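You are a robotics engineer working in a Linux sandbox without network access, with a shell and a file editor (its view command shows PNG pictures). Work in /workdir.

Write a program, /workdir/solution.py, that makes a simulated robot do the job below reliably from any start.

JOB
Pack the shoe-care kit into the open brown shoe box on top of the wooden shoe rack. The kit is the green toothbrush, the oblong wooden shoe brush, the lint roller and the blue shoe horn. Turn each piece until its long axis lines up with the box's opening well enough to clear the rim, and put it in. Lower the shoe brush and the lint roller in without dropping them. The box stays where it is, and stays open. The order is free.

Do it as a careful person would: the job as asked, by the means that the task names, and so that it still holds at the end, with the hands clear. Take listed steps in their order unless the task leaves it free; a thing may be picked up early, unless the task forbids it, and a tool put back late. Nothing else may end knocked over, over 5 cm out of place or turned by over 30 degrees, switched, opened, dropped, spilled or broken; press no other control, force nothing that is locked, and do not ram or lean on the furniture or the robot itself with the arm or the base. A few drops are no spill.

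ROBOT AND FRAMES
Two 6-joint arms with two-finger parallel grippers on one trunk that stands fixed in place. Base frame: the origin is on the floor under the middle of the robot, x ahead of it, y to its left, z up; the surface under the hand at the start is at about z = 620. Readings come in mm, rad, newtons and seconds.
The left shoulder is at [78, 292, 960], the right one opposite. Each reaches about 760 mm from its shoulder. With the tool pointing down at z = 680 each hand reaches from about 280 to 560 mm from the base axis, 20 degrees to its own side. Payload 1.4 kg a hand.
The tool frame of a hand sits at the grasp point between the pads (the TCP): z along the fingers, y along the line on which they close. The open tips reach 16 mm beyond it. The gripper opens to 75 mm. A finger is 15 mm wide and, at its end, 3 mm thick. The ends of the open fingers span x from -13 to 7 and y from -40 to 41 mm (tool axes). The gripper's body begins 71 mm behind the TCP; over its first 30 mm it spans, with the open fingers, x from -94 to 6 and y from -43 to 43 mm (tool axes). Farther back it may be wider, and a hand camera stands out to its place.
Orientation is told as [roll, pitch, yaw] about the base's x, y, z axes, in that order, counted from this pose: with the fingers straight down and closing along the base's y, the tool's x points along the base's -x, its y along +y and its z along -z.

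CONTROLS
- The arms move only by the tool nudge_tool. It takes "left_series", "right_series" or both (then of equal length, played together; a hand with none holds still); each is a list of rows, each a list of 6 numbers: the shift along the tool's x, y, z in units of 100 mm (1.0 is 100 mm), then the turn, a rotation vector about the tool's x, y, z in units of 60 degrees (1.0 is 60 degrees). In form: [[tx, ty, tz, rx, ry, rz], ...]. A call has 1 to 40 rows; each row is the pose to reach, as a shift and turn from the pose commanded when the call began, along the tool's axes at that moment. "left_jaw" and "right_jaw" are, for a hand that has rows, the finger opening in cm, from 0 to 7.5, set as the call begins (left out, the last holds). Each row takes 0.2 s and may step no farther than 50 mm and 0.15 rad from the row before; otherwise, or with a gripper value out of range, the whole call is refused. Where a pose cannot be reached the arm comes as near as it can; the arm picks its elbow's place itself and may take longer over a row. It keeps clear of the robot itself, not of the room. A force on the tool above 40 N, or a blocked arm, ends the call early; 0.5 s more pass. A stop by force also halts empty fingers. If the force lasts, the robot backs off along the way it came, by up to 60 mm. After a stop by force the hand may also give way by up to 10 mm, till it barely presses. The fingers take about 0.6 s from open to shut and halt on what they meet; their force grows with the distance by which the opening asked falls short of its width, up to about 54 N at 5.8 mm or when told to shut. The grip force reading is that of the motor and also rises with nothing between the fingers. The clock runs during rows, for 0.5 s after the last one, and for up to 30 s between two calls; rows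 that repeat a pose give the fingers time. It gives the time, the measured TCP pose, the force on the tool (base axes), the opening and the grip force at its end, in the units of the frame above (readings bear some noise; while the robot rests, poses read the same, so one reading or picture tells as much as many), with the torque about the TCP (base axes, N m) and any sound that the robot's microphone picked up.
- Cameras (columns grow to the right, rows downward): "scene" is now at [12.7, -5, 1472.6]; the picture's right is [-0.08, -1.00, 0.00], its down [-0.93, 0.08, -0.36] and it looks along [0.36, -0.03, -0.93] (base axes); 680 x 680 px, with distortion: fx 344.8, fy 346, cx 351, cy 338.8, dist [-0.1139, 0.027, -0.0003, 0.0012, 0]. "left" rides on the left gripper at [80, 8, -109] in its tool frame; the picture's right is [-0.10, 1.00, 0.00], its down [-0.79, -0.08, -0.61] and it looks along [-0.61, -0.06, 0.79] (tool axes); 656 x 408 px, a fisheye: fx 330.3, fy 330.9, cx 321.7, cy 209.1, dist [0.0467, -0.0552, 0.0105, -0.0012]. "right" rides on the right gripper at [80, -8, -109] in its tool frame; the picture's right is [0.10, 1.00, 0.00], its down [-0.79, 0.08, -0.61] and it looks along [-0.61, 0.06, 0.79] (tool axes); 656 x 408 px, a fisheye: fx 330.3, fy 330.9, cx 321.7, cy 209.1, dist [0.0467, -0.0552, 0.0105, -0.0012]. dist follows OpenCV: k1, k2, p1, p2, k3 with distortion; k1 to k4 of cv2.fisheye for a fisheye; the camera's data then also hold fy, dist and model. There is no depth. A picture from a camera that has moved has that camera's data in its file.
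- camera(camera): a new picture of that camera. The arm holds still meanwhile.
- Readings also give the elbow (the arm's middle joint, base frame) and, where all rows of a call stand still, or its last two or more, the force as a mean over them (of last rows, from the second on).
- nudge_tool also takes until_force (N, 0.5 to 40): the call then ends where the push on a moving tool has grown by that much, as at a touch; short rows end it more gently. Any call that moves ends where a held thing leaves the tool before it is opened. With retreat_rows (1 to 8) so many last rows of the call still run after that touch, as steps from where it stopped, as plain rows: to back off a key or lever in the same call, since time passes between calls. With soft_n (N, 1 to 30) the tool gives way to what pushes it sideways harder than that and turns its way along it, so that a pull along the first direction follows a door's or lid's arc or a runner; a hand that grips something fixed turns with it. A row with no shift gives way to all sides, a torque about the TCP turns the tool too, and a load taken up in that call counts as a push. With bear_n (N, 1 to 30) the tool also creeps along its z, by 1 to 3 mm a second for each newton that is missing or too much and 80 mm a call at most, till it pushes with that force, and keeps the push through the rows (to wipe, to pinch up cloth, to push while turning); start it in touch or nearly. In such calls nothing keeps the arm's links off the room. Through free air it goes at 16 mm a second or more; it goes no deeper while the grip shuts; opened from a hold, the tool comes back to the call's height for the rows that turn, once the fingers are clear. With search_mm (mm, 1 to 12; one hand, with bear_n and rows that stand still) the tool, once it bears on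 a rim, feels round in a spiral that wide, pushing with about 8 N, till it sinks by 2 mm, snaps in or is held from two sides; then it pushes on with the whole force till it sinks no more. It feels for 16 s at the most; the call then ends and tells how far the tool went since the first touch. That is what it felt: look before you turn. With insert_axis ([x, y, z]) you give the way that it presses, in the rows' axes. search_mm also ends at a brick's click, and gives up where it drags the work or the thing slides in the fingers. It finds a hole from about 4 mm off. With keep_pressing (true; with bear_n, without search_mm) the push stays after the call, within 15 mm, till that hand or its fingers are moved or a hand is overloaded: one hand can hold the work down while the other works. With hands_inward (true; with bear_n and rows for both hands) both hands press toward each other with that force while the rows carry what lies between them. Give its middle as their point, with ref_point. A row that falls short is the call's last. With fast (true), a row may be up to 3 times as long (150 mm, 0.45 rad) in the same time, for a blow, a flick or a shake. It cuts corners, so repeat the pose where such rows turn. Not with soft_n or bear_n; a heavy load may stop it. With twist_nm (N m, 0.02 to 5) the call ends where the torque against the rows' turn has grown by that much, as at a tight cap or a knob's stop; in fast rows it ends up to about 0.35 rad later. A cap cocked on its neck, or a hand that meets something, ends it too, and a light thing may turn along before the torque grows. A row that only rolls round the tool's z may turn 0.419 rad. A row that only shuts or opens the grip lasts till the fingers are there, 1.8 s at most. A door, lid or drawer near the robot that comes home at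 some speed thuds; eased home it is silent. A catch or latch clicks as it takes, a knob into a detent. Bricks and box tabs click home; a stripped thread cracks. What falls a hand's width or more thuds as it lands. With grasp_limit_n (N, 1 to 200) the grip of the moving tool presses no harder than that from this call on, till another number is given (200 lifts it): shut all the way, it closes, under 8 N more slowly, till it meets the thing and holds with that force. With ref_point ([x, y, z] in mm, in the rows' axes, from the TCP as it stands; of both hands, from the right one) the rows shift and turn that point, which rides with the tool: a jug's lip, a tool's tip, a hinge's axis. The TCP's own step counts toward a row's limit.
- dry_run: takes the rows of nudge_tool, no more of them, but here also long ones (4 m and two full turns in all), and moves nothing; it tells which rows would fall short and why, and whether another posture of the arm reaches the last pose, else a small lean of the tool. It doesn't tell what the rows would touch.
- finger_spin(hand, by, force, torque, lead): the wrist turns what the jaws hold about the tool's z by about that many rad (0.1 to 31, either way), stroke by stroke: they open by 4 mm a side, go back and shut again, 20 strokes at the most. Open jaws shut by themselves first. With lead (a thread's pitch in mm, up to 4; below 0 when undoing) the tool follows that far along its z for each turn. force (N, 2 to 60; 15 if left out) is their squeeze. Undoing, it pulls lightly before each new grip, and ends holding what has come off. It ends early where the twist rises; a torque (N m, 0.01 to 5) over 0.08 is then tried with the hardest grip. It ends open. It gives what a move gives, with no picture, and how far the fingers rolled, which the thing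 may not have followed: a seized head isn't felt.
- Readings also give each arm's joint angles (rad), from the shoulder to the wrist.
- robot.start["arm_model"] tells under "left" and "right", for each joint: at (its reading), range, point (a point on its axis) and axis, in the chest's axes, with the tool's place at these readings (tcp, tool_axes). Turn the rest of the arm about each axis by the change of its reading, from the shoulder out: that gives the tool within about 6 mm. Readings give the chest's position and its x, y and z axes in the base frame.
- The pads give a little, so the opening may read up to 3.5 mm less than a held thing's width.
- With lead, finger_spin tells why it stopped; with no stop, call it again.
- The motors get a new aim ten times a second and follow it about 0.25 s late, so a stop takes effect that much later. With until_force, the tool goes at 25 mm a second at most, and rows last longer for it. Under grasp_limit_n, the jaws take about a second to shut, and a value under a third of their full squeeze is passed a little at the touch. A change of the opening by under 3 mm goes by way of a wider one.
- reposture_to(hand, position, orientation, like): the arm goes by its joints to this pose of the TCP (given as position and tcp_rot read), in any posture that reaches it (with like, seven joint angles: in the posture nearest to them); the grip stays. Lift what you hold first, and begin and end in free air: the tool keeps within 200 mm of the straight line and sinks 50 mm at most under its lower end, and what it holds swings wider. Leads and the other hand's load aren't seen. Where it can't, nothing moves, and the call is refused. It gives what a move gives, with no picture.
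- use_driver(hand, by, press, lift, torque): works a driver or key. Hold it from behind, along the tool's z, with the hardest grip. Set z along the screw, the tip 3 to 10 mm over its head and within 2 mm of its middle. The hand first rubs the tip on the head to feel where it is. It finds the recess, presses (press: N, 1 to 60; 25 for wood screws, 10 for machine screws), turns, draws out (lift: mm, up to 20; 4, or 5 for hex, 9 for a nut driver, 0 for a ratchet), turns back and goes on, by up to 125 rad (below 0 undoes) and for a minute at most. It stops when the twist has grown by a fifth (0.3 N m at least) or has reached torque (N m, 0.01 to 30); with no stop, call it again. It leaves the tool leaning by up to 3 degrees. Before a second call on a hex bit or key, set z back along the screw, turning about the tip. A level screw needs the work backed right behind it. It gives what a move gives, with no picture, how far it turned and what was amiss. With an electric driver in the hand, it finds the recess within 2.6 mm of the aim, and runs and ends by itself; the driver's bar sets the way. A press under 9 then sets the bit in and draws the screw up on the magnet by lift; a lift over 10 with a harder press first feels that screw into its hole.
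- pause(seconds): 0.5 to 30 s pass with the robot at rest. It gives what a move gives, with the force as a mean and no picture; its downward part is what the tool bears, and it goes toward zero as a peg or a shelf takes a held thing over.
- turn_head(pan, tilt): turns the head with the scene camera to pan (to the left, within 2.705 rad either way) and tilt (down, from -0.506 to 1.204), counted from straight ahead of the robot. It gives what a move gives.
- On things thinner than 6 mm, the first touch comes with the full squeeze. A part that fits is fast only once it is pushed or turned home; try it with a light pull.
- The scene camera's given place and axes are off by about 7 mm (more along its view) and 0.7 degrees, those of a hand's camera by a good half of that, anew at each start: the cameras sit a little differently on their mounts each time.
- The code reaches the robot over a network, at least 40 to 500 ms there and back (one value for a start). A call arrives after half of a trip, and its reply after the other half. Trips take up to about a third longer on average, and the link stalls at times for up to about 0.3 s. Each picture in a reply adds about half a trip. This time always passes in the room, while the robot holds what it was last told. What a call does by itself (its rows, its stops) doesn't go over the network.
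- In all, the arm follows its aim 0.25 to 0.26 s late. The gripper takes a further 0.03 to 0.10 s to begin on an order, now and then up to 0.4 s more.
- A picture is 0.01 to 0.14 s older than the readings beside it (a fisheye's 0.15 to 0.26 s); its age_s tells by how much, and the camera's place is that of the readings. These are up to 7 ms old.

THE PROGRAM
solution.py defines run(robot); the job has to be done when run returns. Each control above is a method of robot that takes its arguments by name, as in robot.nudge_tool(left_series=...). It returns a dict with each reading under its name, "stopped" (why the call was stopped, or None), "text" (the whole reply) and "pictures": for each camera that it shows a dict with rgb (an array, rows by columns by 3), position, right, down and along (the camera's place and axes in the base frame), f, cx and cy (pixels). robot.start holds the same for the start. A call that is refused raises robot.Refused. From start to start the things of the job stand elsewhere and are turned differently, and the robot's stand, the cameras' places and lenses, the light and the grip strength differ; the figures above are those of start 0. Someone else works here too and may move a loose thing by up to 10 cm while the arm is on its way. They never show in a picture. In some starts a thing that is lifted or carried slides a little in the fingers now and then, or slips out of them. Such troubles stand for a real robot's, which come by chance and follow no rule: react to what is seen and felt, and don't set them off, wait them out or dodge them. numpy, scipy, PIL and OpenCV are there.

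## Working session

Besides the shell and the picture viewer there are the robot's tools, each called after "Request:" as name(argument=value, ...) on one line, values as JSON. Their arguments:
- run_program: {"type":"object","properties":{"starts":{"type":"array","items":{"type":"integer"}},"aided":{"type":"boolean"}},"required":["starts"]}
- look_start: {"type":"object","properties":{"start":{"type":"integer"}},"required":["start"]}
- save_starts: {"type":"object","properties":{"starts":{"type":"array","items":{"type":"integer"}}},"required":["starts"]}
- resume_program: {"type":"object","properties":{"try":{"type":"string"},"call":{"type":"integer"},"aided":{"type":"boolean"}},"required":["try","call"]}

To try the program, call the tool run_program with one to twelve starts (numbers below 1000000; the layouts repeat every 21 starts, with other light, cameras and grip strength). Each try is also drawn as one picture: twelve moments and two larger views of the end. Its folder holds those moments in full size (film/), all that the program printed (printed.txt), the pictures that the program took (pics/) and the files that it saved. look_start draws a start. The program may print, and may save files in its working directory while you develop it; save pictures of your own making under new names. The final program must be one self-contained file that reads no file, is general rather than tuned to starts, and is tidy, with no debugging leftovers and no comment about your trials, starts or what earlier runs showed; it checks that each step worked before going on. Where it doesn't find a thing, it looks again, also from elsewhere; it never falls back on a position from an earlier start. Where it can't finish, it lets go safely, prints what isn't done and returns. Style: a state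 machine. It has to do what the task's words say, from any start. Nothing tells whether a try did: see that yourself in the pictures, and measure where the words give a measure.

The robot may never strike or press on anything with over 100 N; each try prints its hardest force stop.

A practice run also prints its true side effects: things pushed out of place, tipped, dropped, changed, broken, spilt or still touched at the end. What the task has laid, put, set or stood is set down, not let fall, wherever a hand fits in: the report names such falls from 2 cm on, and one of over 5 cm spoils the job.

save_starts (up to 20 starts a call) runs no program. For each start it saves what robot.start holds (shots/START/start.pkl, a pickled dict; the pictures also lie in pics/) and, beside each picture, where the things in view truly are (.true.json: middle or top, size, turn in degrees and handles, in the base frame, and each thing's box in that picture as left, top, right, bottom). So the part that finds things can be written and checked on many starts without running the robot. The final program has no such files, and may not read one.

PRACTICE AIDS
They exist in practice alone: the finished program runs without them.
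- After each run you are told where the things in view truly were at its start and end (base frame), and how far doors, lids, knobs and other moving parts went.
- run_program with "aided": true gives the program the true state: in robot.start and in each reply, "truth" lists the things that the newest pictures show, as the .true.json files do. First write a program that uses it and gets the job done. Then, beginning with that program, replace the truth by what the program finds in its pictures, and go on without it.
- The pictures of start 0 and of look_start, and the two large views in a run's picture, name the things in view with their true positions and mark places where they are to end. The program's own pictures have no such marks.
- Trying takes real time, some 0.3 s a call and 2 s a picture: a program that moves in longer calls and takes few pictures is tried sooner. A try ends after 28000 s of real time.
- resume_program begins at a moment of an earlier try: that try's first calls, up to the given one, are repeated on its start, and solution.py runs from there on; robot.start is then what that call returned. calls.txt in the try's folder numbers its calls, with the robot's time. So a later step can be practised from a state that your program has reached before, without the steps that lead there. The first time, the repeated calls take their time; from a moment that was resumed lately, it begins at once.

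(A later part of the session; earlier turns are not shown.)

```bash
cd /workdir/dev && cat p3.py && cat stop.py && cat t56.py && cat wrap.py
```

```text
# ----------------------------------------------------------------------------------------- scene

@dataclass(eq=False)
class Piece:
    """A piece of the kit: how it may be gripped, and what is known of it."""
    shape: Shape
    bulk: list                              # balls that fill it, each as x and radius
    grips: tuple                            # first, best and last x at which to grip it
    sections: list                          # each as x, width and how far the hand may lean across it
    tip_height: float                       # of the fingertips over the surface, 0 for a flat piece
    lies: tuple = (0,)                      # quarter turns about its length in which it may lie
    contrast: float = 0.1                   # added to its support in the box; negative if it is card-coloured
    hollow: bool = False                    # whether fingertips set into it can draw it along
    pose: np.ndarray = None
    packed: bool = False
    missed: bool = False                    # whether the fingers have missed it or lost it
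    tries: int = 0

    def __post_init__(self):
        stations, radii = np.array(self.bulk, float).T
        self.centres, self.radii = np.outer(stations, [1, 0, 0]), radii
        self.middle = np.average(self.centres, axis=0, weights=radii ** 2)[None]
        self.name, self.tall = self.shape.name, self.tip_height > 0

    def width(self, stations):
        return np.interp(stations, *np.array(self.sections).T[[0, 1]])

    def roll_limit(self, stations):
        return np.interp(stations, *np.array(self.sections).T[[0, 2]])

    def settled(self, pose, surface):
        """The pose in which it comes to lie when it is let go in this pose on the surface."""
        roll = np.arctan2(pose[2, 1], pose[2, 2])
        quarters = max(self.lies, key=lambda quarters: np.cos(quarters * np.pi / 2 - roll))
        level = pose_of(pose[:3, 3], heading(pose) * UP) @ pose_of(turn=[quarters * np.pi / 2, 0, 0])
        return self.shape.lying(level, surface)


def kit():
    """The pieces in the order of packing: the flat ones first, since the others may rest on them."""
    return [
        Piece(HORN, [(-74, 23), (-52, 24), (-28, 22), (-4, 19), (20, 17), (42, 14), (64, 12), (85, 10)],
              (-65, -35, 30), [(-60, 49, 0.21), (-30, 45, 0.175), (0, 38, 0.13), (40, 29, 0.09)], 0,
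              hollow=True),
        Piece(TOOTHBRUSH, [(x, 7) for x in range(-88, 89, 16)],
              (-65, -30, 15), [(-35, 14.5, 0.33), (0, 11, 0.33), (50, 7, 0.33)], 0),
        Piece(ROLLER, [(-96, 14), (-72, 15), (-48, 14), (-24, 12), (0, 14), (30, 26), (59, 26), (88, 26)],
              (-85, -45, -25), [(-70, 29, 0.78), (-48, 28, 0.78), (-20, 23, 0.78)], 11),
        Piece(BRUSH, [(x, 25) for x in (-57, -34, -11, 11, 34, 57)],
              (-35, 0, 35), [(0, 50, 0.28)], 16, (0, 1, 2, 3), -0.17)]


def beyond(frame, half, points):
    """How far points lie outside a level rectangle; negative inside it."""
    gaps = np.abs(local(frame, points)[..., :2]) - half
    return np.linalg.norm(np.maximum(gaps, 0), axis=-1) + np.minimum(gaps.max(axis=-1), 0)


class Scene:
    """Where the rack, the box and the pieces are, kept up to date from the pictures."""

    def __init__(self):
        self.rack = self.box = None
        self.pieces = kit()

    def find_box(self, view):
        view.box = None
        guesses = likely_poses(view, BOX, np.eye(4), TOP, (self.rack, RACK_HALF - 50), 6,
                               np.arange(0, 180, 5) * DEG)
        seen = best_of(sighting(view, BOX, guess, flat_play(8, 3 * DEG)) for guess in guesses)
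        if seen.score > 0.52:
            self.box = seen.pose
        view.box = self.box
        return self.box is seen.pose

    def head_view(self, picture):
        """The scene camera's picture, set against the rack and the box; None if they aren't found."""
        view = View(picture, camera_pose(picture))
        ahead = pose_of([450, 0, TOP])
        wood = view.wood_tone(ahead)
        if wood is None:
            return None
        view.set_cues(wood)
        if self.rack is None:
            guesses = likely_poses(view, RACK, np.eye(4), TOP, (ahead, [150, 150]), 3,
                                   np.arange(-6, 7, 3) * DEG)
            seen = best_of(sighting(view, RACK, guess, flat_play(15, 2 * DEG), True) for guess in guesses)
            self.rack = seen.pose
            if seen.score < 0.4 or not self.find_box(view):
                self.rack = None
                return None
            rack_play = flat_play(15, 0.7 * DEG)
        else:
            rack_play = flat_play(0, 0)
            fit(view, [(RACK, self.rack, rack_play)], HEAD_SWAY, view.pose[:3, 3], wide=True)
            if not self.find_box(view):
                return None
        view.set_cues(view.wood_tone(self.rack))
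        bodies = [(RACK, self.rack, rack_play), (BOX, self.box, flat_play(10, 2 * DEG))]
        (self.rack, self.box), _, _ = fit(view, bodies, HEAD_SWAY, view.pose[:3, 3])
        view.box = self.box
        return view

    def hand_view(self, arm, held=None, shaded=False):
        """A new picture of the arm's camera, set against the rack and the box, which calibrates the arm.

        With held, a piece and its pose in the tool frame, that piece is left out of the fit.
        The view's `sure` tells whether the rack and the box showed where they should.
        """
        view = masked_view(arm.picture(), arm.mount, arm.opening)
        view.pose, view.box = arm.pose @ arm.mount, self.box
        first = arm.wood is None
        wood = view.wood_tone(self.rack) if first else arm.wood
        if wood is None:
            return view
        view.set_cues(wood, shaded)
        clear = view.without(held[0].shape.placed(arm.pose @ held[1]), 10) if held else copy.copy(view)
        sway, start, pivot = arm.sway(), view.pose, arm.pose[:3, 3]
        rack = (RACK, self.rack, flat_play(0, 0))

        def borne_out(shape, pose):
            score, shown = support(clear, shape, pose)
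            return score > 0.42 or (shown < 0.15 and not first)

        for _ in range(2):
            clear.pose, clear.box = start, self.box
            (_, box), found, covariance = fit(clear, [rack, (BOX, self.box, flat_play(2, 0.5 * DEG))],
                                              sway, pivot, wide=True)
            if borne_out(BOX, box):
                view.sure = borne_out(RACK, self.rack) or support(clear, BOX, box)[1] > 0.5
                break
            clear.pose = start
            fit(clear, [rack], sway, pivot, wide=True)
            if not self.find_box(clear):
                break
        if view.sure:
            arm.learn(sway, found, covariance)
            view.pose = arm.pose @ arm.mount
            view.box = self.box = box
            if first:
                arm.wood = view.wood_tone(self.rack)
        return view

    def in_box(self, piece, pose):
        return beyond(self.box, BOX_HALF, carry(pose, piece.centres)).max() < 0

    def plausible(self, piece, pose):
        """Whether the piece could lie so: on the rack, and not through a wall of the box."""
        gaps = beyond(self.box, BOX_HALF, carry(pose, piece.centres))
        return ((gaps.min() > 0 or gaps.max() < 0) and (np.abs(gaps) - piece.radii).min() > -9
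                and beyond(self.rack, RACK_HALF, carry(pose, piece.middle))[0] < 6)

    def neighbours(self, piece):
        """Balls that fill the other pieces lying near this one on the rack."""
        others = [other for other in self.pieces if other is not piece and other.pose is not None]
        balls = [(carry(other.pose, other.centres), other.radii) for other in others if not other.packed]
        return [each for each in balls if np.linalg.norm(each[0] - piece.pose[:3, 3], axis=1).min() < 200]

    def uncluttered(self, view, piece):
        """The view without the box and the other pieces, whose edges could pass for this one's."""
        others = [other for other in self.pieces if other is not piece and other.pose is not None]
        parts = [part for other in others for part in other.shape.placed(other.pose)]
        return view.without(parts + BOX.placed(self.box), 1)

    def track(self, view, piece):
        """Whether the piece shows about where it is thought to be; its pose is then updated."""
        if not view.cues:
            return False
        inside = self.in_box(piece, piece.pose)
        view = view if inside else self.uncluttered(view, piece)
        twists = play([7, 7, 5 * inside], [0, 0, 4 * DEG])
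        best = sighting(view, piece.shape, piece.pose, twists, expected=True)
        best.score += 0.04
        for slide in (-80, -60, -40, -20, 20, 40, 60, 80):
            seen = sighting(view, piece.shape, best.pose @ pose_of([slide, 0, 0]), twists)
            if seen.score > best.score and seen.shown > 0.7 * best.shown and self.plausible(piece, seen.pose):
                best = best_of([best, seen])
        if best.score + inside * piece.contrast > LIKELY and self.plausible(piece, best.pose):
            piece.pose = best.pose
        return piece.pose is best.pose

    def search(self, view, piece, inside=False):
        """The best sighting of the piece anywhere on the rack, or else in the box."""
        best = Sighting()
        if not view.cues:
            return best
        view = view if inside else self.uncluttered(view, piece)
        surface, region = (FLOOR + 4, (self.box, BOX_HALF - 10)) if inside else (TOP, (self.rack, RACK_HALF))
        twists = play([7, 7, 5 * inside], [0, 0, 4 * DEG])
        for quarters in piece.lies:
            guesses = likely_poses(view, piece.shape, pose_of(turn=[quarters * np.pi / 2, 0, 0]),
                                   surface, region, 14)
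            for guess in guesses:
                seen = sighting(view, piece.shape, guess, twists)
                if piece.shape is BRUSH and not (inside or quarters):
                    seen.score *= 0.72 + 0.45 * fringe(view, seen.pose)
                seen.score += inside * piece.contrast - 0.06 * bool(quarters)
                if self.plausible(piece, seen.pose) and self.in_box(piece, seen.pose) == inside:
                    best = best_of([best, seen])
            if best.score > CERTAIN:
                break
        return best

    def held_pose(self, view, piece, tool, held):
        """The pose in the tool frame at which the picture shows the held piece; None if it doesn't.

        The last pose stands unless another is borne out clearly better, and not just by hiding more.
        """
        unmoved = Sighting(tool @ held, *support(view, piece.shape, tool @ held))
        unmoved.score += 0.05

        def fitted(slide, droop):
            guess = tool @ pose_of([slide, 0, 0], [0, droop, 0]) @ held
            twists = play([10, 1.5, 2.5], [0, 7 * DEG, 1.5 * DEG], tool[:3, :3])
            twists[:3] += np.cross(twists[3:].T, guess[:3, 3] - tool[:3, 3]).T      # turns about the pads
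            (pose,), _, _ = fit(view, [(piece.shape, guess, twists)], wide=True)
            score, shown = support(view, piece.shape, pose)
            slip = twist_between(np.eye(4), np.linalg.inv(held @ np.linalg.inv(pose) @ tool))
            doubt = np.abs(slip) @ [0.002, 0, 0.006, 0, 0.2, 0] + 0.5 * max(unmoved.shown - shown, 0)
            return Sighting(pose, score - min(doubt, 0.2), shown)

        down = -np.sign(carry(held, piece.middle)[0, 0])        # the way in which its weight turns it
        small = [(0, 0), (-20, 0), (20, 0), (0, -0.3), (0, 0.3), (-40, 0), (40, 0)]
        large = itertools.product((-20, 0, 20), down * np.array([-0.6, 0.3, 0.55, 0.8, 1.05, 1.3, 1.55]))
        best = unmoved
        for slips in (small, large):
            best = best_of([best] + [fitted(*slip) for slip in slips])
            if best.score > CERTAIN:
                break
        return np.linalg.inv(tool) @ best.pose if best.score > 0.35 else None

_g=Packer.choose
def _ch(s):
    r=_g(s)
    if r is State.APPROACH and not isinstance(s.plan,Pull): _say('next',_pl(s.plan),loud=True); return State.DONE
    return r
Packer.choose=_ch
import pickle,sys,re,numpy as np
np.set_printoptions(suppress=True,linewidth=200,precision=1)
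r='../runs/'+sys.argv[1]
M=pickle.load(open(r+'/moves.pkl','rb')); log=pickle.load(open(r+'/log.pkl','rb'))
import sol as S
L=open(r+'/trace.txt').read().split('\n')
for l in L:
    m=re.match(r'\[(\d+) t\d+\] PULL',l)
    if 'PULL ' in l[:40] or ('shoe horn' in l and 'truth' in l) or 'touch' in l or 'TOUCH' in l or 'BACK' in l or 'STOP' in l: print(l[:170])
    if m:
      n=int(m[1])
      for m in M:
        if n-2<m['n']<n+int(sys.argv[2]):
          q=log[m['n']][1]; tip=S.carry(m['true'],np.array([[0,0,16.]]))[0]
          print('      ',m['n'],len(m['way']),'diff',m['c1'][:3,3]-m['r1'][:3,3],'rot',np.degrees(S.twist_between(m['r1'],m['c1'])[3:]),'tip',tip,'F',q['right_wrist_force'])


# ======================================================================= DEV ONLY
import pickle as _pk, traceback as _tb, time as _time, builtins as _b
np.set_printoptions(suppress=True, linewidth=200, precision=1)
_LOG=[]; _TXT=[]; _T={}; _P=[None]; _N=[0]; _VIEWS=[]; _NOW=[0]
def _say(*a, loud=False):
    line=' '.join(str(x) for x in a); _TXT.append('[%d t%.0f] '%(_N[0],_NOW[0])+line)
    if loud: _b.print(line)
def print(*a): _say(*a,loud=True)
class _Proxy:
    def __init__(s,r):
        s._r=r; s.start=r.start; s.Refused=r.Refused
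        if 'arm_model' not in r.start or 'left' not in r.start['pictures'] or 'right' not in r.start['pictures']:
            _b.print('RESUMED',[k for k in('arm_model','chest position') if k in r.start])
            pics={h:r.camera(camera=h)['pictures'][h] for h in('left','right','scene')}
            s.start={**r.start,'pictures':pics}
            if 'arm_model' not in s.start: s.start['arm_model']=_MODEL
        _LOG.append(('start',s.start))
    def __getattr__(s,n):
        f=getattr(s._r,n)
        def g(**k):
            r=f(**k); _N[0]+=1; _NOW[0]=r.get('t',_NOW[0])
            for t in r.get('truth',[]): _T[t['name']]=t
            _LOG.append(('cam' if n=='camera' else n,r))
            if r.get('stopped'): _say('   STOP',r['stopped'][:150],[r[h+'_wrist_force'] for h in('left','right')])
            return r
        return g
def _v(p): 
    s=stance_of(p); return np.r_[s[:3],np.degrees(s[3:])].round().astype(int)
def _pp(p): return None if p is None else np.r_[p[:3,3],np.degrees(heading(p))].round().astype(int)
def _tr(name):
    t=_T.get(name)
    return '' if t is None else 'truth %s %s tilt %s'%(t['centre'],t.get('yaw',0)+(90 if name=='shoe horn' else 0),t.get('tilt'))
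def _wrap(cls,name,after):
    f=getattr(cls,name)
    def g(self,*a,**k):
        r=f(self,*a,**k); after(self,r,*a,**k); return r
    setattr(cls,name,g)
_wrap(Arm,'move',lambda s,r,*g,**k:_say('  move',s.name[0],len(g),_v(g[-1]),'ok' if r else 'FAIL','err',s.pose[:3,3]-g[-1][:3,3],'sag',s.sag[:3],'w',s.opening))
_wrap(Arm,'feel_to',lambda s,r,g,*a:_say('  feel',_v(g),'ok' if r else 'TOUCH','err',s.pose[:3,3]-g[:3,3],'w',s.opening))
_wrap(Arm,'touch_down',lambda s,r,g:_say('  touch',_v(g),'height %.1f'%r,'err',s.pose[:3,3]-g[:3,3],'press %.1f'%(s.reading[2,3]+s.sag[2]+(s.joint_rates(s.reading)@s.trail)[2]-s.command[2,3]),'w',s.opening))
_MOVES=[]
_f0=Arm.follow
def _fo(s,way,**k):
    c0,r0=s.command,s.reading; r=_f0(s,way,**k); rep=_LOG[-1][1]
    _MOVES.append(dict(n=_N[0],arm=s.name,ok=r,c0=c0,r0=r0,way=way,c1=s.command,r1=s.reading,q=rep[s.name+'_joint angles'],w=s.opening,k=k,true=s.pose,trail=s.trail,sag=s.sag)); return r
Arm.follow=_fo
_wrap(Arm,'set_jaw',lambda s,r,o:_say('  jaw %.0f ->'%o,s.opening))
_wrap(Arm,'learn',lambda s,r,sw,f,c:_say('  learn',(sw@f)[:3],np.degrees((sw@f)[3:])))
def _hv(s,v,arm,held=None,shaded=False):
    _VIEWS.append(dict(n=_N[0],pose=v.pose,rack=s.rack,box=s.box,wood=arm.wood,mount=arm.mount,opening=arm.opening,items={},truth=dict(_T),reading=arm.reading,tool=arm.pose))
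    if v.cues: _say('  view',arm.name[0],'sure' if v.sure else 'UNSURE','rack %.2f/%.2f'%support(v,RACK,s.rack),'box %.2f/%.2f'%support(v,BOX,s.box),_pp(s.box),_tr('shoe box'))
_wrap(Scene,'hand_view',_hv)
def _sv(s,v,pic):
    if v is None: return _say('  head view FAILED')
    _VIEWS.append(dict(n=_N[0],pose=v.pose,rack=s.rack,box=s.box,wood=v.wood_tone(s.rack),items={}))
    _say('  head rack',_pp(s.rack),'%.2f'%support(v,RACK,s.rack)[0],'box',_pp(s.box),'%.2f'%support(v,BOX,s.box)[0],_tr('shoe box'))
_wrap(Scene,'head_view',_sv)
def _tk(s,r,v,p):
    _VIEWS[-1]['items'][p.name]=p.pose
    _say('  track',p.name,bool(r),_pp(p.pose),'%.2f/%.2f'%support(v,p.shape,p.pose),_tr(p.name))
_wrap(Scene,'track',_tk)
def _se(s,r,v,p,inside=False):
    if r.pose is not None: _VIEWS[-1]['items'][p.name+'?'*(1+inside)]=r.pose
    _say('  search',p.name,'inside' if inside else '',_pp(r.pose),'%.2f/%.2f'%(r.score,r.shown),_tr(p.name))
_wrap(Scene,'search',_se)
def _hp(s,r,v,p,tool,held):
    q=held if r is None else r; _VIEWS[-1]['items'][p.name]=tool@q; d=twist_between(held,q)
    _say('  held',p.name,'NONE' if r is None else '','change',d[:3],np.degrees(d[3:]),'%.2f/%.2f'%support(v,p.shape,tool@q),_pp(tool@q),_tr(p.name))
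_wrap(Scene,'held_pose',_hp)
def _pl(pl):
    if isinstance(pl,Pull): return 'PULL %s %s strain %.2f stroke %s'%(pl.piece.name,pl.arm.name[0],pl.strain,np.r_[np.degrees(pl.stroke[:3]),pl.stroke[3:]].round())
    g,sp=pl.grip,pl.spot
    return '%s %s lane %d strain %.2f grip %s spot %s'%(pl.piece.name,pl.arm.name[0],pl.lane,pl.strain,np.r_[g[0],np.degrees(g[1:3]),g[3]].round(),None if sp is None else np.r_[sp[:2],np.degrees(sp[2:])].round())
_SEQ=[]
def _state(name):
    f=getattr(Packer,name)
    def g(s):
        _say(name.upper(),_pl(s.plan) if name in('approach','descend','lower','release') else '')
        r=f(s); _SEQ.append((name[:4] if name!='approach' else '|'+s.piece.name[-5:])); return r
    setattr(Packer,name,g)
for _s in State:
    if _s is not State.DONE: _state(_s.name.lower())
_run=run
def run(robot):
    t0=_time.time()
    try: _run(_Proxy(robot))
    except Exception: print(_tb.format_exc()[-1500:])
    print(' '.join(_SEQ).replace('desc grip lift carr lowe rele conf choo','OK'),'calls',_N[0],'t',_NOW[0],'real %.0f'%(_time.time()-t0))
    open('trace.txt','w').write('\n'.join(_TXT)+'\n')
    _pk.dump(_LOG,open('log.pkl','wb')); _pk.dump(_VIEWS,open('views.pkl','wb')); _pk.dump(_MOVES,open('moves.pkl','wb'))
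_MODEL={"left": {"at": [0.27576, 0.22375, 0.0, 1.52297, 1.39382, 1.56294, 0.27506], "range": [[-2.58309, 3.01942], [-1.53589, 2.05949], [0.0, 0.0], [0.03491, 3.05433], [-1.53589, 1.53589], [0.03491, 3.10669], [-2.05949, 2.05949]], "point": [[60.0, 300.0, -40.9], [79.2, 294.5, 0.0], [79.2, 294.5, 0.0], [135.6, 278.6, 257.4], [377.8, 210.0, 273.6], [415.9, 199.3, 199.6], [377.9, 209.8, 164.3]], "axis": [[0.0, 0.0, -1.0], [0.2723, 0.9622, 0.0], [0.0, 0.0, 0.0], [0.2723, 0.9622, 0.0], [0.2723, 0.9622, 0.0], [0.9622, -0.2723, 0.0009], [0.0013, 0.0078, 1.0]], "slides": [False, False, False, False, False, False, False], "tcp": [333.7, 208.8, 33.4], "tool_axes": [[-1.0, 0.0008, 0.0013], [0.0008, 1.0, -0.0078], [-0.0013, -0.0078, -1.0]]}, "right": {"at": [0.71995, 0.19268, 0.0, 1.50779, 1.43536, 1.56312, 0.71908], "range": [[-2.58309, 3.01942], [-1.53589, 2.05949], [0.0, 0.0], [0.03491, 3.05433], [-1.53589, 1.53589], [0.03491, 3.10669], [-2.05949, 2.05949]], "point": [[60.0, -300.0, -40.9], [75.0, -286.8, 0.0], [75.0, -286.8, 0.0], [113.0, -253.5, 259.1], [301.5, -88.2, 286.9], [331.6, -61.9, 213.2], [301.8, -87.6, 177.6]], "axis": [[0.0, 0.0, 1.0], [-0.6593, 0.7519, 0.0], [0.0, 0.0, 0.0], [-0.6593, 0.7519, 0.0], [-0.6593, 0.7519, 0.0], [-0.7519, -0.6593, -0.0058], [-0.0007, 0.0097, -1.0]], "slides": [False, False, False, False, False, False, False], "tcp": [257.7, -86.4, 46.7], "tool_axes": [[-1.0, -0.0009, 0.0007], [-0.0009, 1.0, 0.0097], [-0.0007, 0.0097, -1.0]]}}
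```

```bash
cd /workdir/dev && sed -n 1,260p p1.py
```

```text
"""Pack the shoe-care kit into the open shoe box on the shoe rack.

Outline models of the rack, the box and the four pieces are fitted to the pictures. The same fits
calibrate each hand, whose true pose differs from its readings. Grips, places in the box and the
ways between them are planned against a model of the hand, and a state machine carries them out.

Lengths are in mm and angles in rad. A pose is a 4 x 4 matrix; a twist is a shift and a rotation
vector, both along the base axes.
"""
import copy
import enum
import itertools
from dataclasses import dataclass

import cv2
import numpy as np
from scipy.spatial.transform import Rotation

DEG = np.pi / 180
TOP = 620.0                                 # height of the rack's top
RACK_HALF = np.array([161.0, 375.0])
BOX_HALF = np.array([154.5, 94.5])
BOX_HEIGHT = 116.5
CARD = 2.5                                  # thickness of the box's walls and floor
FLOOR, RIM = TOP + CARD, TOP + BOX_HEIGHT
UP = np.array([0.0, 0.0, 1.0])
FINGERS_DOWN = np.diag([-1.0, 1.0, -1.0, 1.0])
LIKELY, CERTAIN = 0.48, 0.66                # degrees of support in a picture


# ---------------------------------------------------------------------------------------- poses

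def pose_of(position=(0, 0, 0), turn=(0, 0, 0)):
    """The pose, or stack of poses, with this position and rotation vector."""
    position, turn = np.broadcast_arrays(np.array(position, float), np.array(turn, float))
    pose = np.tile(np.eye(4), position.shape[:-1] + (1, 1))
    rotations = Rotation.from_rotvec(turn.reshape(-1, 3).copy()).as_matrix()
    pose[..., :3, :3] = rotations.reshape(position.shape + (3,))
    pose[..., :3, 3] = position
    return pose


def shifted(pose, shift):
    pose = pose.copy()
    pose[..., :3, 3] += shift
    return pose


def twisted(pose, twist, pivot=None):
    """The pose turned about the pivot (its own origin if there is none), then shifted."""
    pivot = pose[:3, 3] if pivot is None else pivot
    return pose_of(pivot + twist[:3], twist[3:]) @ shifted(pose, -pivot)


def twist_between(start, end):
    turn = Rotation.from_matrix(end[:3, :3] @ start[:3, :3].T).as_rotvec()
    return np.r_[end[:3, 3] - start[:3, 3], turn]


def carry(pose, points):
    """Points given in the frame of a pose, or of each of a stack of poses, in the outer frame."""
    return points @ np.swapaxes(pose[..., :3, :3], -1, -2) + pose[..., None, :3, 3]


def local(pose, points):
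    return (points - pose[:3, 3]) @ pose[:3, :3]


def heading(pose):
    return np.arctan2(pose[..., 1, 0], pose[..., 0, 0])


def unit(vectors):
    return vectors / (np.linalg.norm(vectors, axis=-1, keepdims=True) + 1e-12)


def ramp(values, zero_at, one_at):
    return np.clip((values - zero_at) / (one_at - zero_at), 0, 1)


def play(shift, turn, axes=np.eye(3)):
    """Twists that span a pose's uncertainty: these shifts along, and turns about, the given axes."""
    twists = np.kron(np.eye(2), axes) * np.r_[shift, turn]
    return twists[:, np.r_[shift, turn] > 0]


def flat_play(shift, turn):
    return play([shift, shift, 0], [0, 0, turn])


HEAD_SWAY = play([6, 6, 8], [0.5 * DEG] * 3)


# --------------------------------------------------------------------------------------- shapes

@dataclass(eq=False)
class Shape:
    """A thing as a list of convex parts, each a colour cue with its corner points."""
    name: str
    parts: list
    spacing: float = 4.0                    # between the samples on its outline

    def __post_init__(self):
        self.points = np.vstack([corners for _, corners in self.parts])

    def placed(self, pose):
        return [carry(pose, corners) for _, corners in self.parts]

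    def lying(self, pose, surface=TOP):
        """The pose raised or lowered until the thing rests on the surface."""
        lowest = carry(pose, self.points)[..., 2].min(axis=-1)
        return shifted(pose, np.multiply.outer(surface - lowest, UP))


def slab(half, *heights):
    return np.array([[x * half[0], y * half[1], z] for z in heights for x in (-1, 1) for y in (-1, 1)])


def tube(*stations):
    """Elliptic rings along x, each given as x, half width, bottom and top."""
    angles = np.arange(16) * np.pi / 8
    return np.array([[x, half * np.cos(a), (low + high + (high - low) * np.sin(a)) / 2]
                     for x, half, low, high in stations for a in angles])


def rod(*stations):
    """Round rings along x, each given as x and radius."""
    return tube(*[(x, radius, -radius, radius) for x, radius in stations])


def trough(*stations):
    """Hollow sections along x, each given as x, half width, bottom and the height of the edges."""
    return np.array([[x, half * s, low + (high - low) * s * s]
                     for x, half, low, high in stations for s in (-1, -0.6, 0, 0.6, 1)])


def oblong(*levels):
    """Level outlines of the shoe brush, each given as its height and its inset from the full size."""
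    angles = np.linspace(-np.pi / 2, np.pi / 2, 9)
    return np.array([[end * (55.5 + (27 - inset) * np.cos(a)), (25 - inset) * np.sin(a), z]
                     for z, inset in levels for end in (-1, 1) for a in angles])


def fingers(opening):
    """The two fingers in the tool frame, as the hand's camera sees them."""
    def section(side, z, back, front, thickness):
        return [[back, side * opening / 2, z], [front, side * opening / 2, z],
                [back, side * (opening / 2 + 0.6 * thickness), z],
                [front, side * (opening / 2 + thickness), z]]
    sections = [(16, -4, 6.4, 2.7), (-13, -25.5, 8, 6.8), (-49.5, -58, 7.7, 22.3), (-62, -70, 7.7, 22.3)]
    return Shape("fingers", [("steel", np.array(sum((section(side, *s) for s in part), [])))
                             for side in (-1, 1) for part in (sections[:2], sections[1:])], 2.0)


RACK = Shape("rack", [("wood", slab(RACK_HALF, 0))], 8.0)
BOX = Shape("shoe box", [("card", slab(BOX_HALF, BOX_HEIGHT)), ("brown", slab(BOX_HALF, 0, BOX_HEIGHT))], 7.0)
BRUSH = Shape("shoe brush", [
    ("block", oblong((-1, 1), (2, 0), (13, 0), (18, 2.5), (21, 7))),
    ("black", oblong((-21, 7), (-14, 3), (-1, 3)))])
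ROLLER = Shape("lint roller", [
    ("white", rod((9, 25.5), (108, 25.5))),
    ("grey", rod((-109.5, 2), (-107.5, 7.4), (-103, 11.6), (-96, 14), (-70, 15.4), (-48, 14.4), (-20, 11))),
    ("grey", rod((-20, 11), (8.5, 14.3)))])
HORN = Shape("shoe horn", [
    ("blue", trough((-95, 13, -8, -3), (-90, 19.5, -8, 2), (-80, 23.5, -8, 7), (-60, 24.5, -8, 8),
                    (-30, 22.5, -8, 5), (0, 19, -8, 1), (40, 14.3, -8, -2))),
    ("blue", trough((40, 14.3, -8, -2), (78, 11.5, -8, -4), (90, 7.5, -8, -5), (95, 2, -8, -6)))])
TOOTHBRUSH = Shape("toothbrush", [
    ("green", tube((-70, 6.8, -8.5, 1), (-35, 7.4, -8.5, 2), (0, 5.5, -8, 0.5))),
    ("pale", tube((-95, 2.5, -6, -2), (-90, 5.5, -8, 0), (-70, 6.8, -8.5, 1))),
    ("pale", tube((0, 5.5, -8, 0.5), (52, 3.3, -7, -1))),
    ("pale", tube((52, 3.3, -7, -1), (68, 6, -8, 7), (90, 6, -8, 7), (95, 3, -7, -1)))], 3.0)


# --------------------------------------------------------------------------------------- vision

def camera_pose(picture):
    pose = pose_of(picture["position"])
    axes = np.array([picture["right"], picture["down"], picture["along"]], float).T
    pose[:3, :3] = Rotation.from_matrix(axes).as_matrix()
    return pose


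def sample(image, pixels):
    """The image's values at these pixels, zero outside it."""
    flat = pixels.reshape(-1, 2).astype(np.float32)
    grid = np.vstack([flat, np.zeros((1024 - len(flat) % 1024, 2), np.float32)]).reshape(-1, 1024, 2)
    values = cv2.remap(image, grid[..., 0], grid[..., 1], cv2.INTER_LINEAR)
    return values.reshape((-1,) + image.shape[2:])[:len(flat)].reshape(pixels.shape[:-1] + image.shape[2:])


class View:
    """A picture with the pose of its camera and with what is known to hide things in it."""

    def __init__(self, picture, pose):
        self.picture, self.pose = picture, pose
        self.box, self.sure = None, False
        logs = np.log(cv2.GaussianBlur(picture["rgb"].astype(np.float32), (0, 0), 0.8) + 4)
        red, green, blue = np.moveaxis(logs, 2, 0)
        self.tones = np.dstack([logs.mean(axis=2), red - blue, green - (red + blue) / 2])
        self.contrast = self.tones * np.float32([1, 1.3, 2])
        self.free = np.zeros(red.shape, np.float32)
        self.free[3:-3, 3:-3] = 1
        if picture["model"] == "fisheye":
            rows, columns = np.indices(red.shape)
            self.free[np.hypot(columns - picture["cx"], rows - picture["cy"]) > 1.04 * picture["f"]] = 0
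        self.cues = {}

    def pixels(self, points):
        x, y, z = np.moveaxis(local(self.pose, points), -1, 0)
        k, radius = self.picture["dist"], np.hypot(x, y) + 1e-9
        angle = np.minimum(np.arctan2(radius, z), 1.2)
        if self.picture["model"] == "fisheye":
            scale = angle * np.polyval([k[3], k[2], k[1], k[0], 1], angle ** 2) / radius
            x, y = x * scale, y * scale
        else:
            x, y = x * np.tan(angle) / radius, y * np.tan(angle) / radius
            square = x * x + y * y
            scale = np.polyval([k[4], k[1], k[0], 1], square)
            x, y = (x * scale + 2 * k[2] * x * y + k[3] * (square + 2 * x * x),
                    y * scale + 2 * k[3] * x * y + k[2] * (square + 2 * y * y))
        return np.stack([self.picture["cx"] + self.picture["f"] * x,
                         self.picture["cy"] + self.picture["fy"] * y], axis=-1)

    def shows(self, points):
        """Which points are in the picture and hidden neither by the hand nor by a wall of the box."""
        shown = sample(self.free, self.pixels(points)) > 0.9
        if self.box is not None:
            start = local(self.box, points)
            ray = local(self.box, self.pose[:3, 3]) - start
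            for axis, side in itertools.product((0, 1), (-1, 1)):
                share = (side * BOX_HALF[axis] - start[..., axis]) / (ray[..., axis] + 1e-9)
                hit = start + share[..., None] * ray
                shown &= ~((share * np.linalg.norm(ray, axis=-1) > 5) & (share < 1)
                           & (np.abs(hit[..., 1 - axis]) < BOX_HALF[1 - axis] + 3)
                           & (hit[..., 2] < BOX_HEIGHT + 3))
        return shown

    def without(self, things, margin=3):
        """A copy of the view in which these parts, each a set of corner points, are masked out."""
        hidden = np.zeros(self.free.shape, np.uint8)
        for corners in things:
            points = hull_samples(self.pose[:3, 3], corners, 3.0)[0]
            cv2.fillPoly(hidden, [self.pixels(points).round().astype(np.int32)], 1)
        view = copy.copy(self)
        view.free = self.free * (cv2.dilate(hidden, np.ones((2 * margin + 1,) * 2)) == 0)
        return view

    def wood_tone(self, rack):
        """The colour of the rack's top in this picture, or None if too little of it shows."""
        grid = np.mgrid[-150:151:5, -365:366:5, 0:1].reshape(3, -1).T
        points = carry(rack, grid)
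        if self.box is not None:
            points = points[(np.abs(local(self.box, points)[:, :2]) > BOX_HALF + 15).any(axis=1)]
        tones = sample(self.tones, self.pixels(points[self.shows(points)]))
        if len(tones) < 600:
            return None
        return np.median(tones[tones[:, 1] > np.percentile(tones[:, 1], 70) - 0.15], axis=0)

    def set_cues(self, wood, shaded=False):
```

```bash
cd /workdir/dev && cat p2.py; python t56.py 022_start2118 3 2>&1 | head -60; ls ../runs | tail -8
```

```text
# ------------------------------------------------------------------------------------------ arms

FRICTION = np.array([0.17, 0.65, 0.4, 0.32, 0.32, 0.28]) * DEG     # a joint trails its command so far
TOUCH = 7.0                                 # a hand that is held back so far touches something


def stance_of(pose):
    """A tool pose as position, lean from the vertical (a level rotation vector) and spin."""
    axis = np.cross(-UP, pose[:3, 2])
    lean = unit(axis) * np.arctan2(np.linalg.norm(axis), -pose[2, 2])
    return np.r_[pose[:3, 3], lean[:2], heading(pose_of(turn=-lean) @ pose @ FINGERS_DOWN)]


def tool_pose(stances):
    stances = np.array(stances, float)
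    lean, spin = stances[..., 3:] * [1, 1, 0], stances[..., 3:] * UP
    return pose_of(stances[..., :3], lean) @ pose_of(turn=spin) @ FINGERS_DOWN


def way_through(poses, step):
    """Tool poses from the first of these through the others, a row's step apart."""
    marks = np.array([stance_of(pose) for pose in poses])
    sides = np.diff(marks, axis=0)
    turns = np.linalg.norm(sides[:, 3:5], axis=1) + np.abs(sides[:, 5])
    way = np.r_[0, np.cumsum(np.maximum(np.linalg.norm(sides[:, :3], axis=1) / step, turns / 0.12) + 1e-6)]
    rows = np.linspace(0, way[-1], int(way[-1]) + 2)[1:]
    return tool_pose(np.stack([np.interp(rows, way, column) for column in marks.T], axis=1))


def drawn_back(pose, distance):
    """The tool pose moved back along its fingers."""
    return shifted(pose, -distance * pose[..., :3, 2])


def raised(pose, height):
    """The pose lifted to this height, unless it is higher already."""
    return shifted(pose, np.multiply.outer(np.maximum(height - pose[..., 2, 3], 0), UP))


class Linkage:
    """An arm's inverse kinematics in closed form: a turret, three parallel joints and a wrist."""

    def __init__(self, model, chest):
        joints = [0, 1, 3, 4, 5, 6]
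        turret, shoulder, elbow, knuckle, fifth, sixth = np.array(model["point"])[joints] + chest
        axis = unit(np.array(model["axis"][5]))
        wrist = fifth + axis * ((sixth - fifth) @ axis)
        self.limits = np.array(model["range"])[joints]
        self.turret = np.r_[turret[:2], shoulder[2]]
        self.lengths = np.linalg.norm(np.diff([self.turret, shoulder, elbow, knuckle, wrist], axis=0), axis=1)
        self.kink = model["at"][3] - np.arccos(unit(elbow - shoulder) @ unit(knuckle - elbow))
        self.wrist = np.array(model["tool_axes"]) @ (wrist - chest - model["tcp"])

    def solve(self, poses):
        """For each tool pose: the reach left to spare, a point on each joint's axis, and the axes."""
        offset, upper, fore, link = self.lengths
        tool_x, tool_z = poses[..., :3, 0], poses[..., :3, 2]
        wrist = carry(poses, self.wrist[None])[..., 0, :]
        out = unit((wrist - self.turret) * [1, 1, 0])
        across = np.cross(UP, out)

        def dot(a, b):
            return (a * b).sum(axis=-1)

        def pointing(angle):
            return np.sin(angle)[..., None] * out + np.cos(angle)[..., None] * UP

        slope = np.arctan2(dot(tool_z, out), tool_z[..., 2]) % (2 * np.pi)
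        shoulder, knuckle = self.turret + offset * out, wrist - link * pointing(slope)
        span = knuckle - shoulder
        bend = np.arccos(np.clip((dot(span, span) - upper ** 2 - fore ** 2) / (2 * upper * fore), -1, 1))
        dip = (np.arctan2(dot(span, out), span[..., 2])
               - np.arctan2(fore * np.sin(bend), upper + fore * np.cos(bend)))
        fifth = pointing(slope - np.pi / 2)
        angles = np.stack([-np.arctan2(out[..., 1], out[..., 0]), dip, bend + self.kink,
                           slope - dip - bend - self.kink, np.arccos(-dot(tool_z, across)),
                           np.arctan2(dot(np.cross(fifth, tool_x), tool_z), -dot(fifth, tool_x))], axis=-1)
        room = np.minimum(angles - self.limits[:, 0], self.limits[:, 1] - angles).min(axis=-1)
        spare = np.minimum(upper + fore - np.linalg.norm(span, axis=-1), 200 * (room - 0.06))
        points = [self.turret + 0 * out, shoulder, shoulder + upper * pointing(dip), knuckle, wrist, wrist]
        axes = [0 * out - UP, across, across, across, fifth, -tool_z]
        return spare, np.stack(points, axis=-2), np.stack(axes, axis=-2)


class Arm:
    """One arm with its camera. Goals are true poses, which differ from the readings.

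    That difference is estimated as an offset of each joint plus a twist, and kept up to date from
    the camera's pictures by a Kalman filter.
    """

    def __init__(self, robot, name):
        self.robot, self.name = robot, name
        self.side = 1 if name == "left" else -1
        self.linkage = Linkage(robot.start["arm_model"][name], np.array(robot.start["chest position"]))
        self.take(robot.start)
        self.command = self.looked_from = self.reading
        self.trail = np.zeros(6)            # of each joint behind its command, by friction
        self.sag = np.zeros(6)              # the rest of the twist from the reading to the command
        self.mount = np.linalg.inv(self.reading) @ camera_pose(robot.start["pictures"][name])
        self.errors = np.zeros(12)
        self.doubt = np.diag(np.r_[np.array([0.7, 0.7, 0.9, 2, 2, 2]) * DEG, 7, 7, 3, [0.5 * DEG] * 3] ** 2)
        self.wood = None                    # the rack's tone to this camera, known once calibrated
        self.mounted = self.parked = False

    def take(self, reply):
        """Take in a reply's readings, and tell whether its call went through without a stop."""
        turn = Rotation.from_euler("xyz", reply[self.name + "_tcp_rot"]).as_rotvec()
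        self.reading = pose_of(reply[self.name + "_position"], turn) @ FINGERS_DOWN
        self.opening = reply[self.name + "_width"]
        if reply.get("stopped"):
            self.command, self.trail, self.sag = self.reading, np.zeros(6), np.zeros(6)
        return not reply.get("stopped")

    def joint_rates(self, pose):
        _, points, axes = self.linkage.solve(pose)
        return np.hstack([np.cross(axes, pose[:3, 3] - points), axes]).T

    def error_rates(self, pose):
        return np.hstack([self.joint_rates(pose), np.eye(6)])

    @property
    def pose(self):
        return twisted(self.reading, self.error_rates(self.reading) @ self.errors)

    def solve(self, poses):
        """The linkage's solution for true tool poses."""
        spare, points, axes = self.linkage.solve(shifted(poses, -self.errors[6:9]))
        return spare, points + self.errors[6:9], axes

    def reading_for(self, goal):
        reading = goal
        for _ in range(2):
            reading = twisted(goal, -self.error_rates(reading) @ self.errors)
        return reading

    def sway(self):
        """The twists that span the doubt about the true pose, which grows as the arm moves."""
        moved = np.linalg.norm(twist_between(self.looked_from, self.reading) / ([150] * 3 + [0.7] * 3))
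        self.doubt[6:, 6:] += np.diag(np.r_[[1.8] * 3, [0.45 * DEG] * 3] ** 2) * min(0.15 + moved, 1.5)
        self.looked_from = self.reading
        rates = self.error_rates(self.reading)
        return np.linalg.cholesky(rates @ self.doubt @ rates.T)

    def learn(self, sway, found, covariance):
        """Take in what a fit found for the camera, in units of the sway."""
        gain = self.doubt @ self.error_rates(self.reading).T @ np.linalg.inv(sway).T
        self.errors += gain @ found
        self.doubt -= gain @ (np.eye(6) - covariance) @ gain.T

    def follow(self, way):
        """Command these poses row by row. Returns whether that went through without a stop."""
        self.parked = False
        for first in range(0, len(way), 30):
            poses = way[first:first + 30]
            rows = np.linalg.inv(self.command) @ poses
            turns = Rotation.from_matrix(rows[:, :3, :3]).as_rotvec()
            series = np.hstack([rows[:, :3, 3] / 100, turns / (60 * DEG)]).tolist()
            try:
                reply = self.robot.nudge_tool(**{self.name + "_series": series + series[-1:]})
            except self.robot.Refused:
                return False
            if not self.take(reply):
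                return False
            self.command = poses[-1]
        return True

    def steer(self, goals, step):
        """Follow a way through these true poses, leading each joint by as much as it will trail."""
        last, commands = self.reading, [self.command]
        for goal in way_through([self.pose, *goals], 8.0):
            reading = self.reading_for(goal)
            rates = self.joint_rates(reading)
            turns = np.linalg.pinv(rates) @ twist_between(last, reading)
            self.trail = np.clip(self.trail + 3 * turns, -FRICTION, FRICTION)
            commands.append(twisted(reading, rates @ self.trail + self.sag))
            last = reading
        return self.follow(way_through(commands, step))

    def miss(self, goal):
        return np.linalg.norm(self.pose[:3, 3] - goal[:3, 3])

    def move(self, *goals, step=30.0, within=12.0):
        """Go through the goals in free air, and tell whether the last one was reached."""
        for _ in range(3):
            if not self.steer(goals, step) or self.miss(goals[-1]) > 30:
                return False
            self.sag = twist_between(self.reading, self.command) - self.joint_rates(self.reading) @ self.trail
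            if self.miss(goals[-1]) < within:
                return True
            goals = goals[-1:]
        return self.miss(goals[-1]) < within + 5

    def feel_to(self, goal, stage=20.0):
        """Go straight to the goal in short stages, and tell whether nothing held the hand back."""
        ahead = unit(goal[:3, 3] - self.pose[:3, 3])
        for number, mark in enumerate(way_through([self.pose, goal], stage)):
            before = self.pose[:3, 3]
            if not self.steer([mark], 12.0):
                return False
            behind, progress = (mark[:3, 3] - self.pose[:3, 3]) @ ahead, (self.pose[:3, 3] - before) @ ahead
            if behind > 2 * TOUCH or (number > 0 and behind > TOUCH and progress < 0.5 * stage):
                return False
        return True

    def touch_down(self, goal):
        """Sink towards the goal and beyond till the hand touches. Returns its height over the goal."""
        self.feel_to(shifted(goal, -20 * UP), 5.0)
        return self.pose[2, 3] - goal[2, 3]

    def ease_off(self):
        """Stop pressing on what the hand touches."""
        self.trail = np.zeros(6)
        self.follow(way_through([self.command, twisted(self.reading, self.sag)], 10.0))

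    def set_jaw(self, opening):
        """Open or shut the fingers, and tell whether no stop has halted them."""
        jaw = {self.name + "_jaw": float(np.clip(opening / 10, 0, 7.5))}
        return self.take(self.robot.nudge_tool(**{self.name + "_series": [[0.0] * 6] * 2}, **jaw))

    def picture(self):
        return self.robot.camera(camera=self.name)["pictures"][self.name]

    def fit_mount(self):
        """Find the camera's true place on the hand from the open fingers, unless that is done."""
        if not self.mounted:
            mount, score = fitted_mount(self.picture(), self.mount, self.opening)
            self.mounted = score > 0.7
            if self.mounted:
                self.mount = mount
[4 t46]   search shoe horn  [ 569 -206  628   89] 0.92/0.81 truth [561.0, -230.0, 628.0] 89.0 tilt 0
[11 t57]   track shoe horn True [ 567 -210  628   89] 0.88/0.99 truth [561.0, -230.0, 628.0] 89.0 tilt 0
[11 t57] APPROACH PULL shoe horn r strain 0.67 stroke [ 11. -24. 110. -47. -30.]
[14 t66]   track shoe horn True [ 566 -210  628   88] 0.89/1.00 truth [561.0, -230.0, 628.0] 89.0 tilt 0
[14 t66] DESCEND PULL shoe horn r strain 0.64 stroke [ 10. -24. 111. -50. -25.]
[23 t76]   track shoe horn True [ 566 -207  628   88] 0.85/0.75 truth [561.0, -230.0, 628.0] 89.0 tilt 0
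[28 t80]   track shoe horn True [ 566 -207  628   88] 0.83/0.70 truth [561.0, -230.0, 628.0] 89.0 tilt 0
[31 t84]   feel [ 559 -230  617   10  -24  111] TOUCH err [ 7.8 -0.1 26.5] w 0.0
[31 t84]   touch [ 559 -230  637   10  -24  111] height 6.5 err [ 7.8 -0.1  6.5] press 8.9 w 0.0
[31 t84] PULL 
       30 1 diff [ -7.6   0.9 -14.1] rot [-0.1  1.2  0.2] tip [ 571.2 -227.3  630.4] F [-2.7, -1.0, 3.5]
       31 1 diff [-10.1   1.5 -18. ] rot [0.3 1.7 0.4] tip [ 573.7 -227.1  629.7] F [-3.5, -0.9, 5.8]
       32 12 diff [-23.8  -7.9 -19.6] rot [-0.4  5.  -0.4] tip [ 538.5 -242.5  631.1] F [3.4, 0.9, -1.0]
       33 6 diff [-5.2  0.1 -3.8] rot [-0.1  1.   0.2] tip [ 539.7 -240.5  651.4] F [2.7, -0.1, -3.4]
[33 t89] BACK_OFF 
[38 t95]   track shoe horn True [ 552 -214  628   90] 0.89/1.00 truth [547.0, -235.0, 628.0] 90.0 tilt 0
[38 t95] APPROACH PULL shoe horn r strain 0.52 stroke [  6. -20. 112. -39. -21.]
[41 t100]   track shoe horn True [ 552 -214  628   90] 0.87/1.00 truth [547.0, -235.0, 628.0] 90.0 tilt 0
[41 t100] DESCEND PULL shoe horn r strain 0.52 stroke [  6. -20. 112. -37. -21.]
[50 t111]   track shoe horn True [ 553 -214  628   90] 0.84/0.75 truth [547.0, -235.0, 628.0] 90.0 tilt 0
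[55 t115]   track shoe horn True [ 553 -213  628   90] 0.84/0.70 truth [547.0, -235.0, 628.0] 90.0 tilt 0
[58 t118]   feel [ 547 -235  618    6  -20  112] TOUCH err [ 3.7 -1.3 22.4] w 0.0
[58 t118]   touch [ 547 -235  638    6  -20  112] height 2.4 err [ 3.7 -1.3  2.4] press 7.8 w 0.0
[58 t118] PULL 
       57 1 diff [ -9.8   0.4 -14.8] rot [-0.   1.6  0. ] tip [ 555.5 -234.2  626. ] F [-2.9, -0.5, 3.6]
       58 1 diff [-10.2   0.1 -19. ] rot [-0.2  1.6  0.4] tip [ 556.4 -234.1  625.4] F [-4.0, -0.3, 7.7]
       59 9 diff [-26.8  -5.6 -20. ] rot [-0.3  5.4 -0.1] tip [ 537.6 -249.1  625.9] F [2.7, 1.6, -0.4]
       60 6 diff [-4.7 -0.6 -3. ] rot [-0.   0.7  0.2] tip [ 535.2 -249.   648.1] F [1.8, -0.4, -3.1]
[60 t123] BACK_OFF 
[65 t129]   track shoe horn True [ 535 -223  628   93] 0.89/1.00 truth [529.0, -244.0, 628.0] 93.0 tilt 0
[65 t129] APPROACH PULL shoe horn r strain 0.42 stroke [  1. -14. 114. -29.  -9.]
[68 t134]   track shoe horn True [ 535 -223  628   94] 0.87/1.00 truth [529.0, -244.0, 628.0] 93.0 tilt 0
[68 t134] DESCEND PULL shoe horn r strain 0.42 stroke [  1. -14. 114. -25.  -9.]
[77 t145]   track shoe horn True [ 535 -223  628   93] 0.88/0.75 truth [529.0, -244.0, 628.0] 93.0 tilt 0
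[82 t149]   track shoe horn True [ 535 -223  628   93] 0.86/0.71 truth [529.0, -244.0, 628.0] 93.0 tilt 0
[86 t154]   feel [ 532 -243  618    1  -14  114] TOUCH err [ 5.6 -0.1 21.4] w 0.0
[86 t154]   touch [ 532 -243  638    1  -14  114] height 1.4 err [ 5.6 -0.1  1.4] press 11.7 w 0.0
[86 t154] PULL 
       85 1 diff [-11.2  -1.7 -17.8] rot [0.2 1.8 0.1] tip [ 541.1 -242.1  625.1] F [-3.6, -0.8, 5.5]
       86 1 diff [-11.6  -2.4 -22.2] rot [0.3 1.7 0.2] tip [ 541.9 -243.1  624.4] F [-3.8, -0.4, 8.4]
       87 6 diff [-32.6  -9.3 -23.9] rot [-0.5  6.4 -0.3] tip [ 540.  -244.5  625.2] F [4.3, 3.0, 1.5]
       88 7 diff [-5.5 -1.1 -2.8] rot [0.2 0.7 0.1] tip [ 538.4 -246.1  648.2] F [2.4, 0.7, -2.2]
[88 t158] BACK_OFF 
[93 t164]   track shoe horn True [ 535 -225  628   94] 0.88/1.00 truth [529.0, -245.0, 628.0] 93.0 tilt 0
[93 t164] APPROACH PULL shoe horn r strain 0.43 stroke [  1. -15. 113. -29.  -9.]
[96 t169]   track shoe horn True [ 535 -225  628   94] 0.86/1.00 truth [529.0, -245.0, 628.0] 93.0 tilt 0
[96 t169] DESCEND PULL shoe horn r strain 0.43 stroke [  1. -15. 113. -23.  -9.]
[105 t179]   track shoe horn True [ 535 -224  628   94] 0.87/0.75 truth [529.0, -245.0, 628.0] 93.0 tilt 0
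[110 t184]   track shoe horn True [ 535 -224  628   93] 0.86/0.69 truth [529.0, -245.0, 628.0] 93.0 tilt 0
[114 t188]   feel [ 532 -244  618    1  -15  113] TOUCH err [ 7.7  1.  21.5] w 0.0
[114 t188]   touch [ 532 -244  638    1  -15  113] height 1.5 err [7.7 1.  1.5] press 11.9 w 0.0
[114 t188] PULL 
       113 1 diff [ -9.9  -1.6 -17.8] rot [-0.   1.7  0.3] tip [ 541.2 -243.2  624.8] F [-4.7, -0.9, 6.5]
       114 1 diff [-13.2  -1.7 -22.7] rot [0.2 2.  0.5] tip [ 544.5 -243.   624.6] F [-6.1, -0.5, 8.4]
       115 6 diff [-32.7  -8.6 -24.2] rot [-0.7  6.4 -0.3] tip [ 542.2 -244.4  625.2] F [3.9, 2.7, 0.5]
       116 8 diff [-5.1 -0.5 -3. ] rot [0.2 0.7 0.3] tip [ 540.5 -245.2  648.1] F [2.2, 0.5, -2.8]
[116 t192] BACK_OFF 
[121 t199]   track shoe horn True [ 538 -226  628   94] 0.88/1.00 truth [531.0, -246.0, 628.0] 94.0 tilt 0
019_start2119
019_start2120
019_start31337
019_start612345
020_start2100
020_start2118
021_start2118
022_start2118
```

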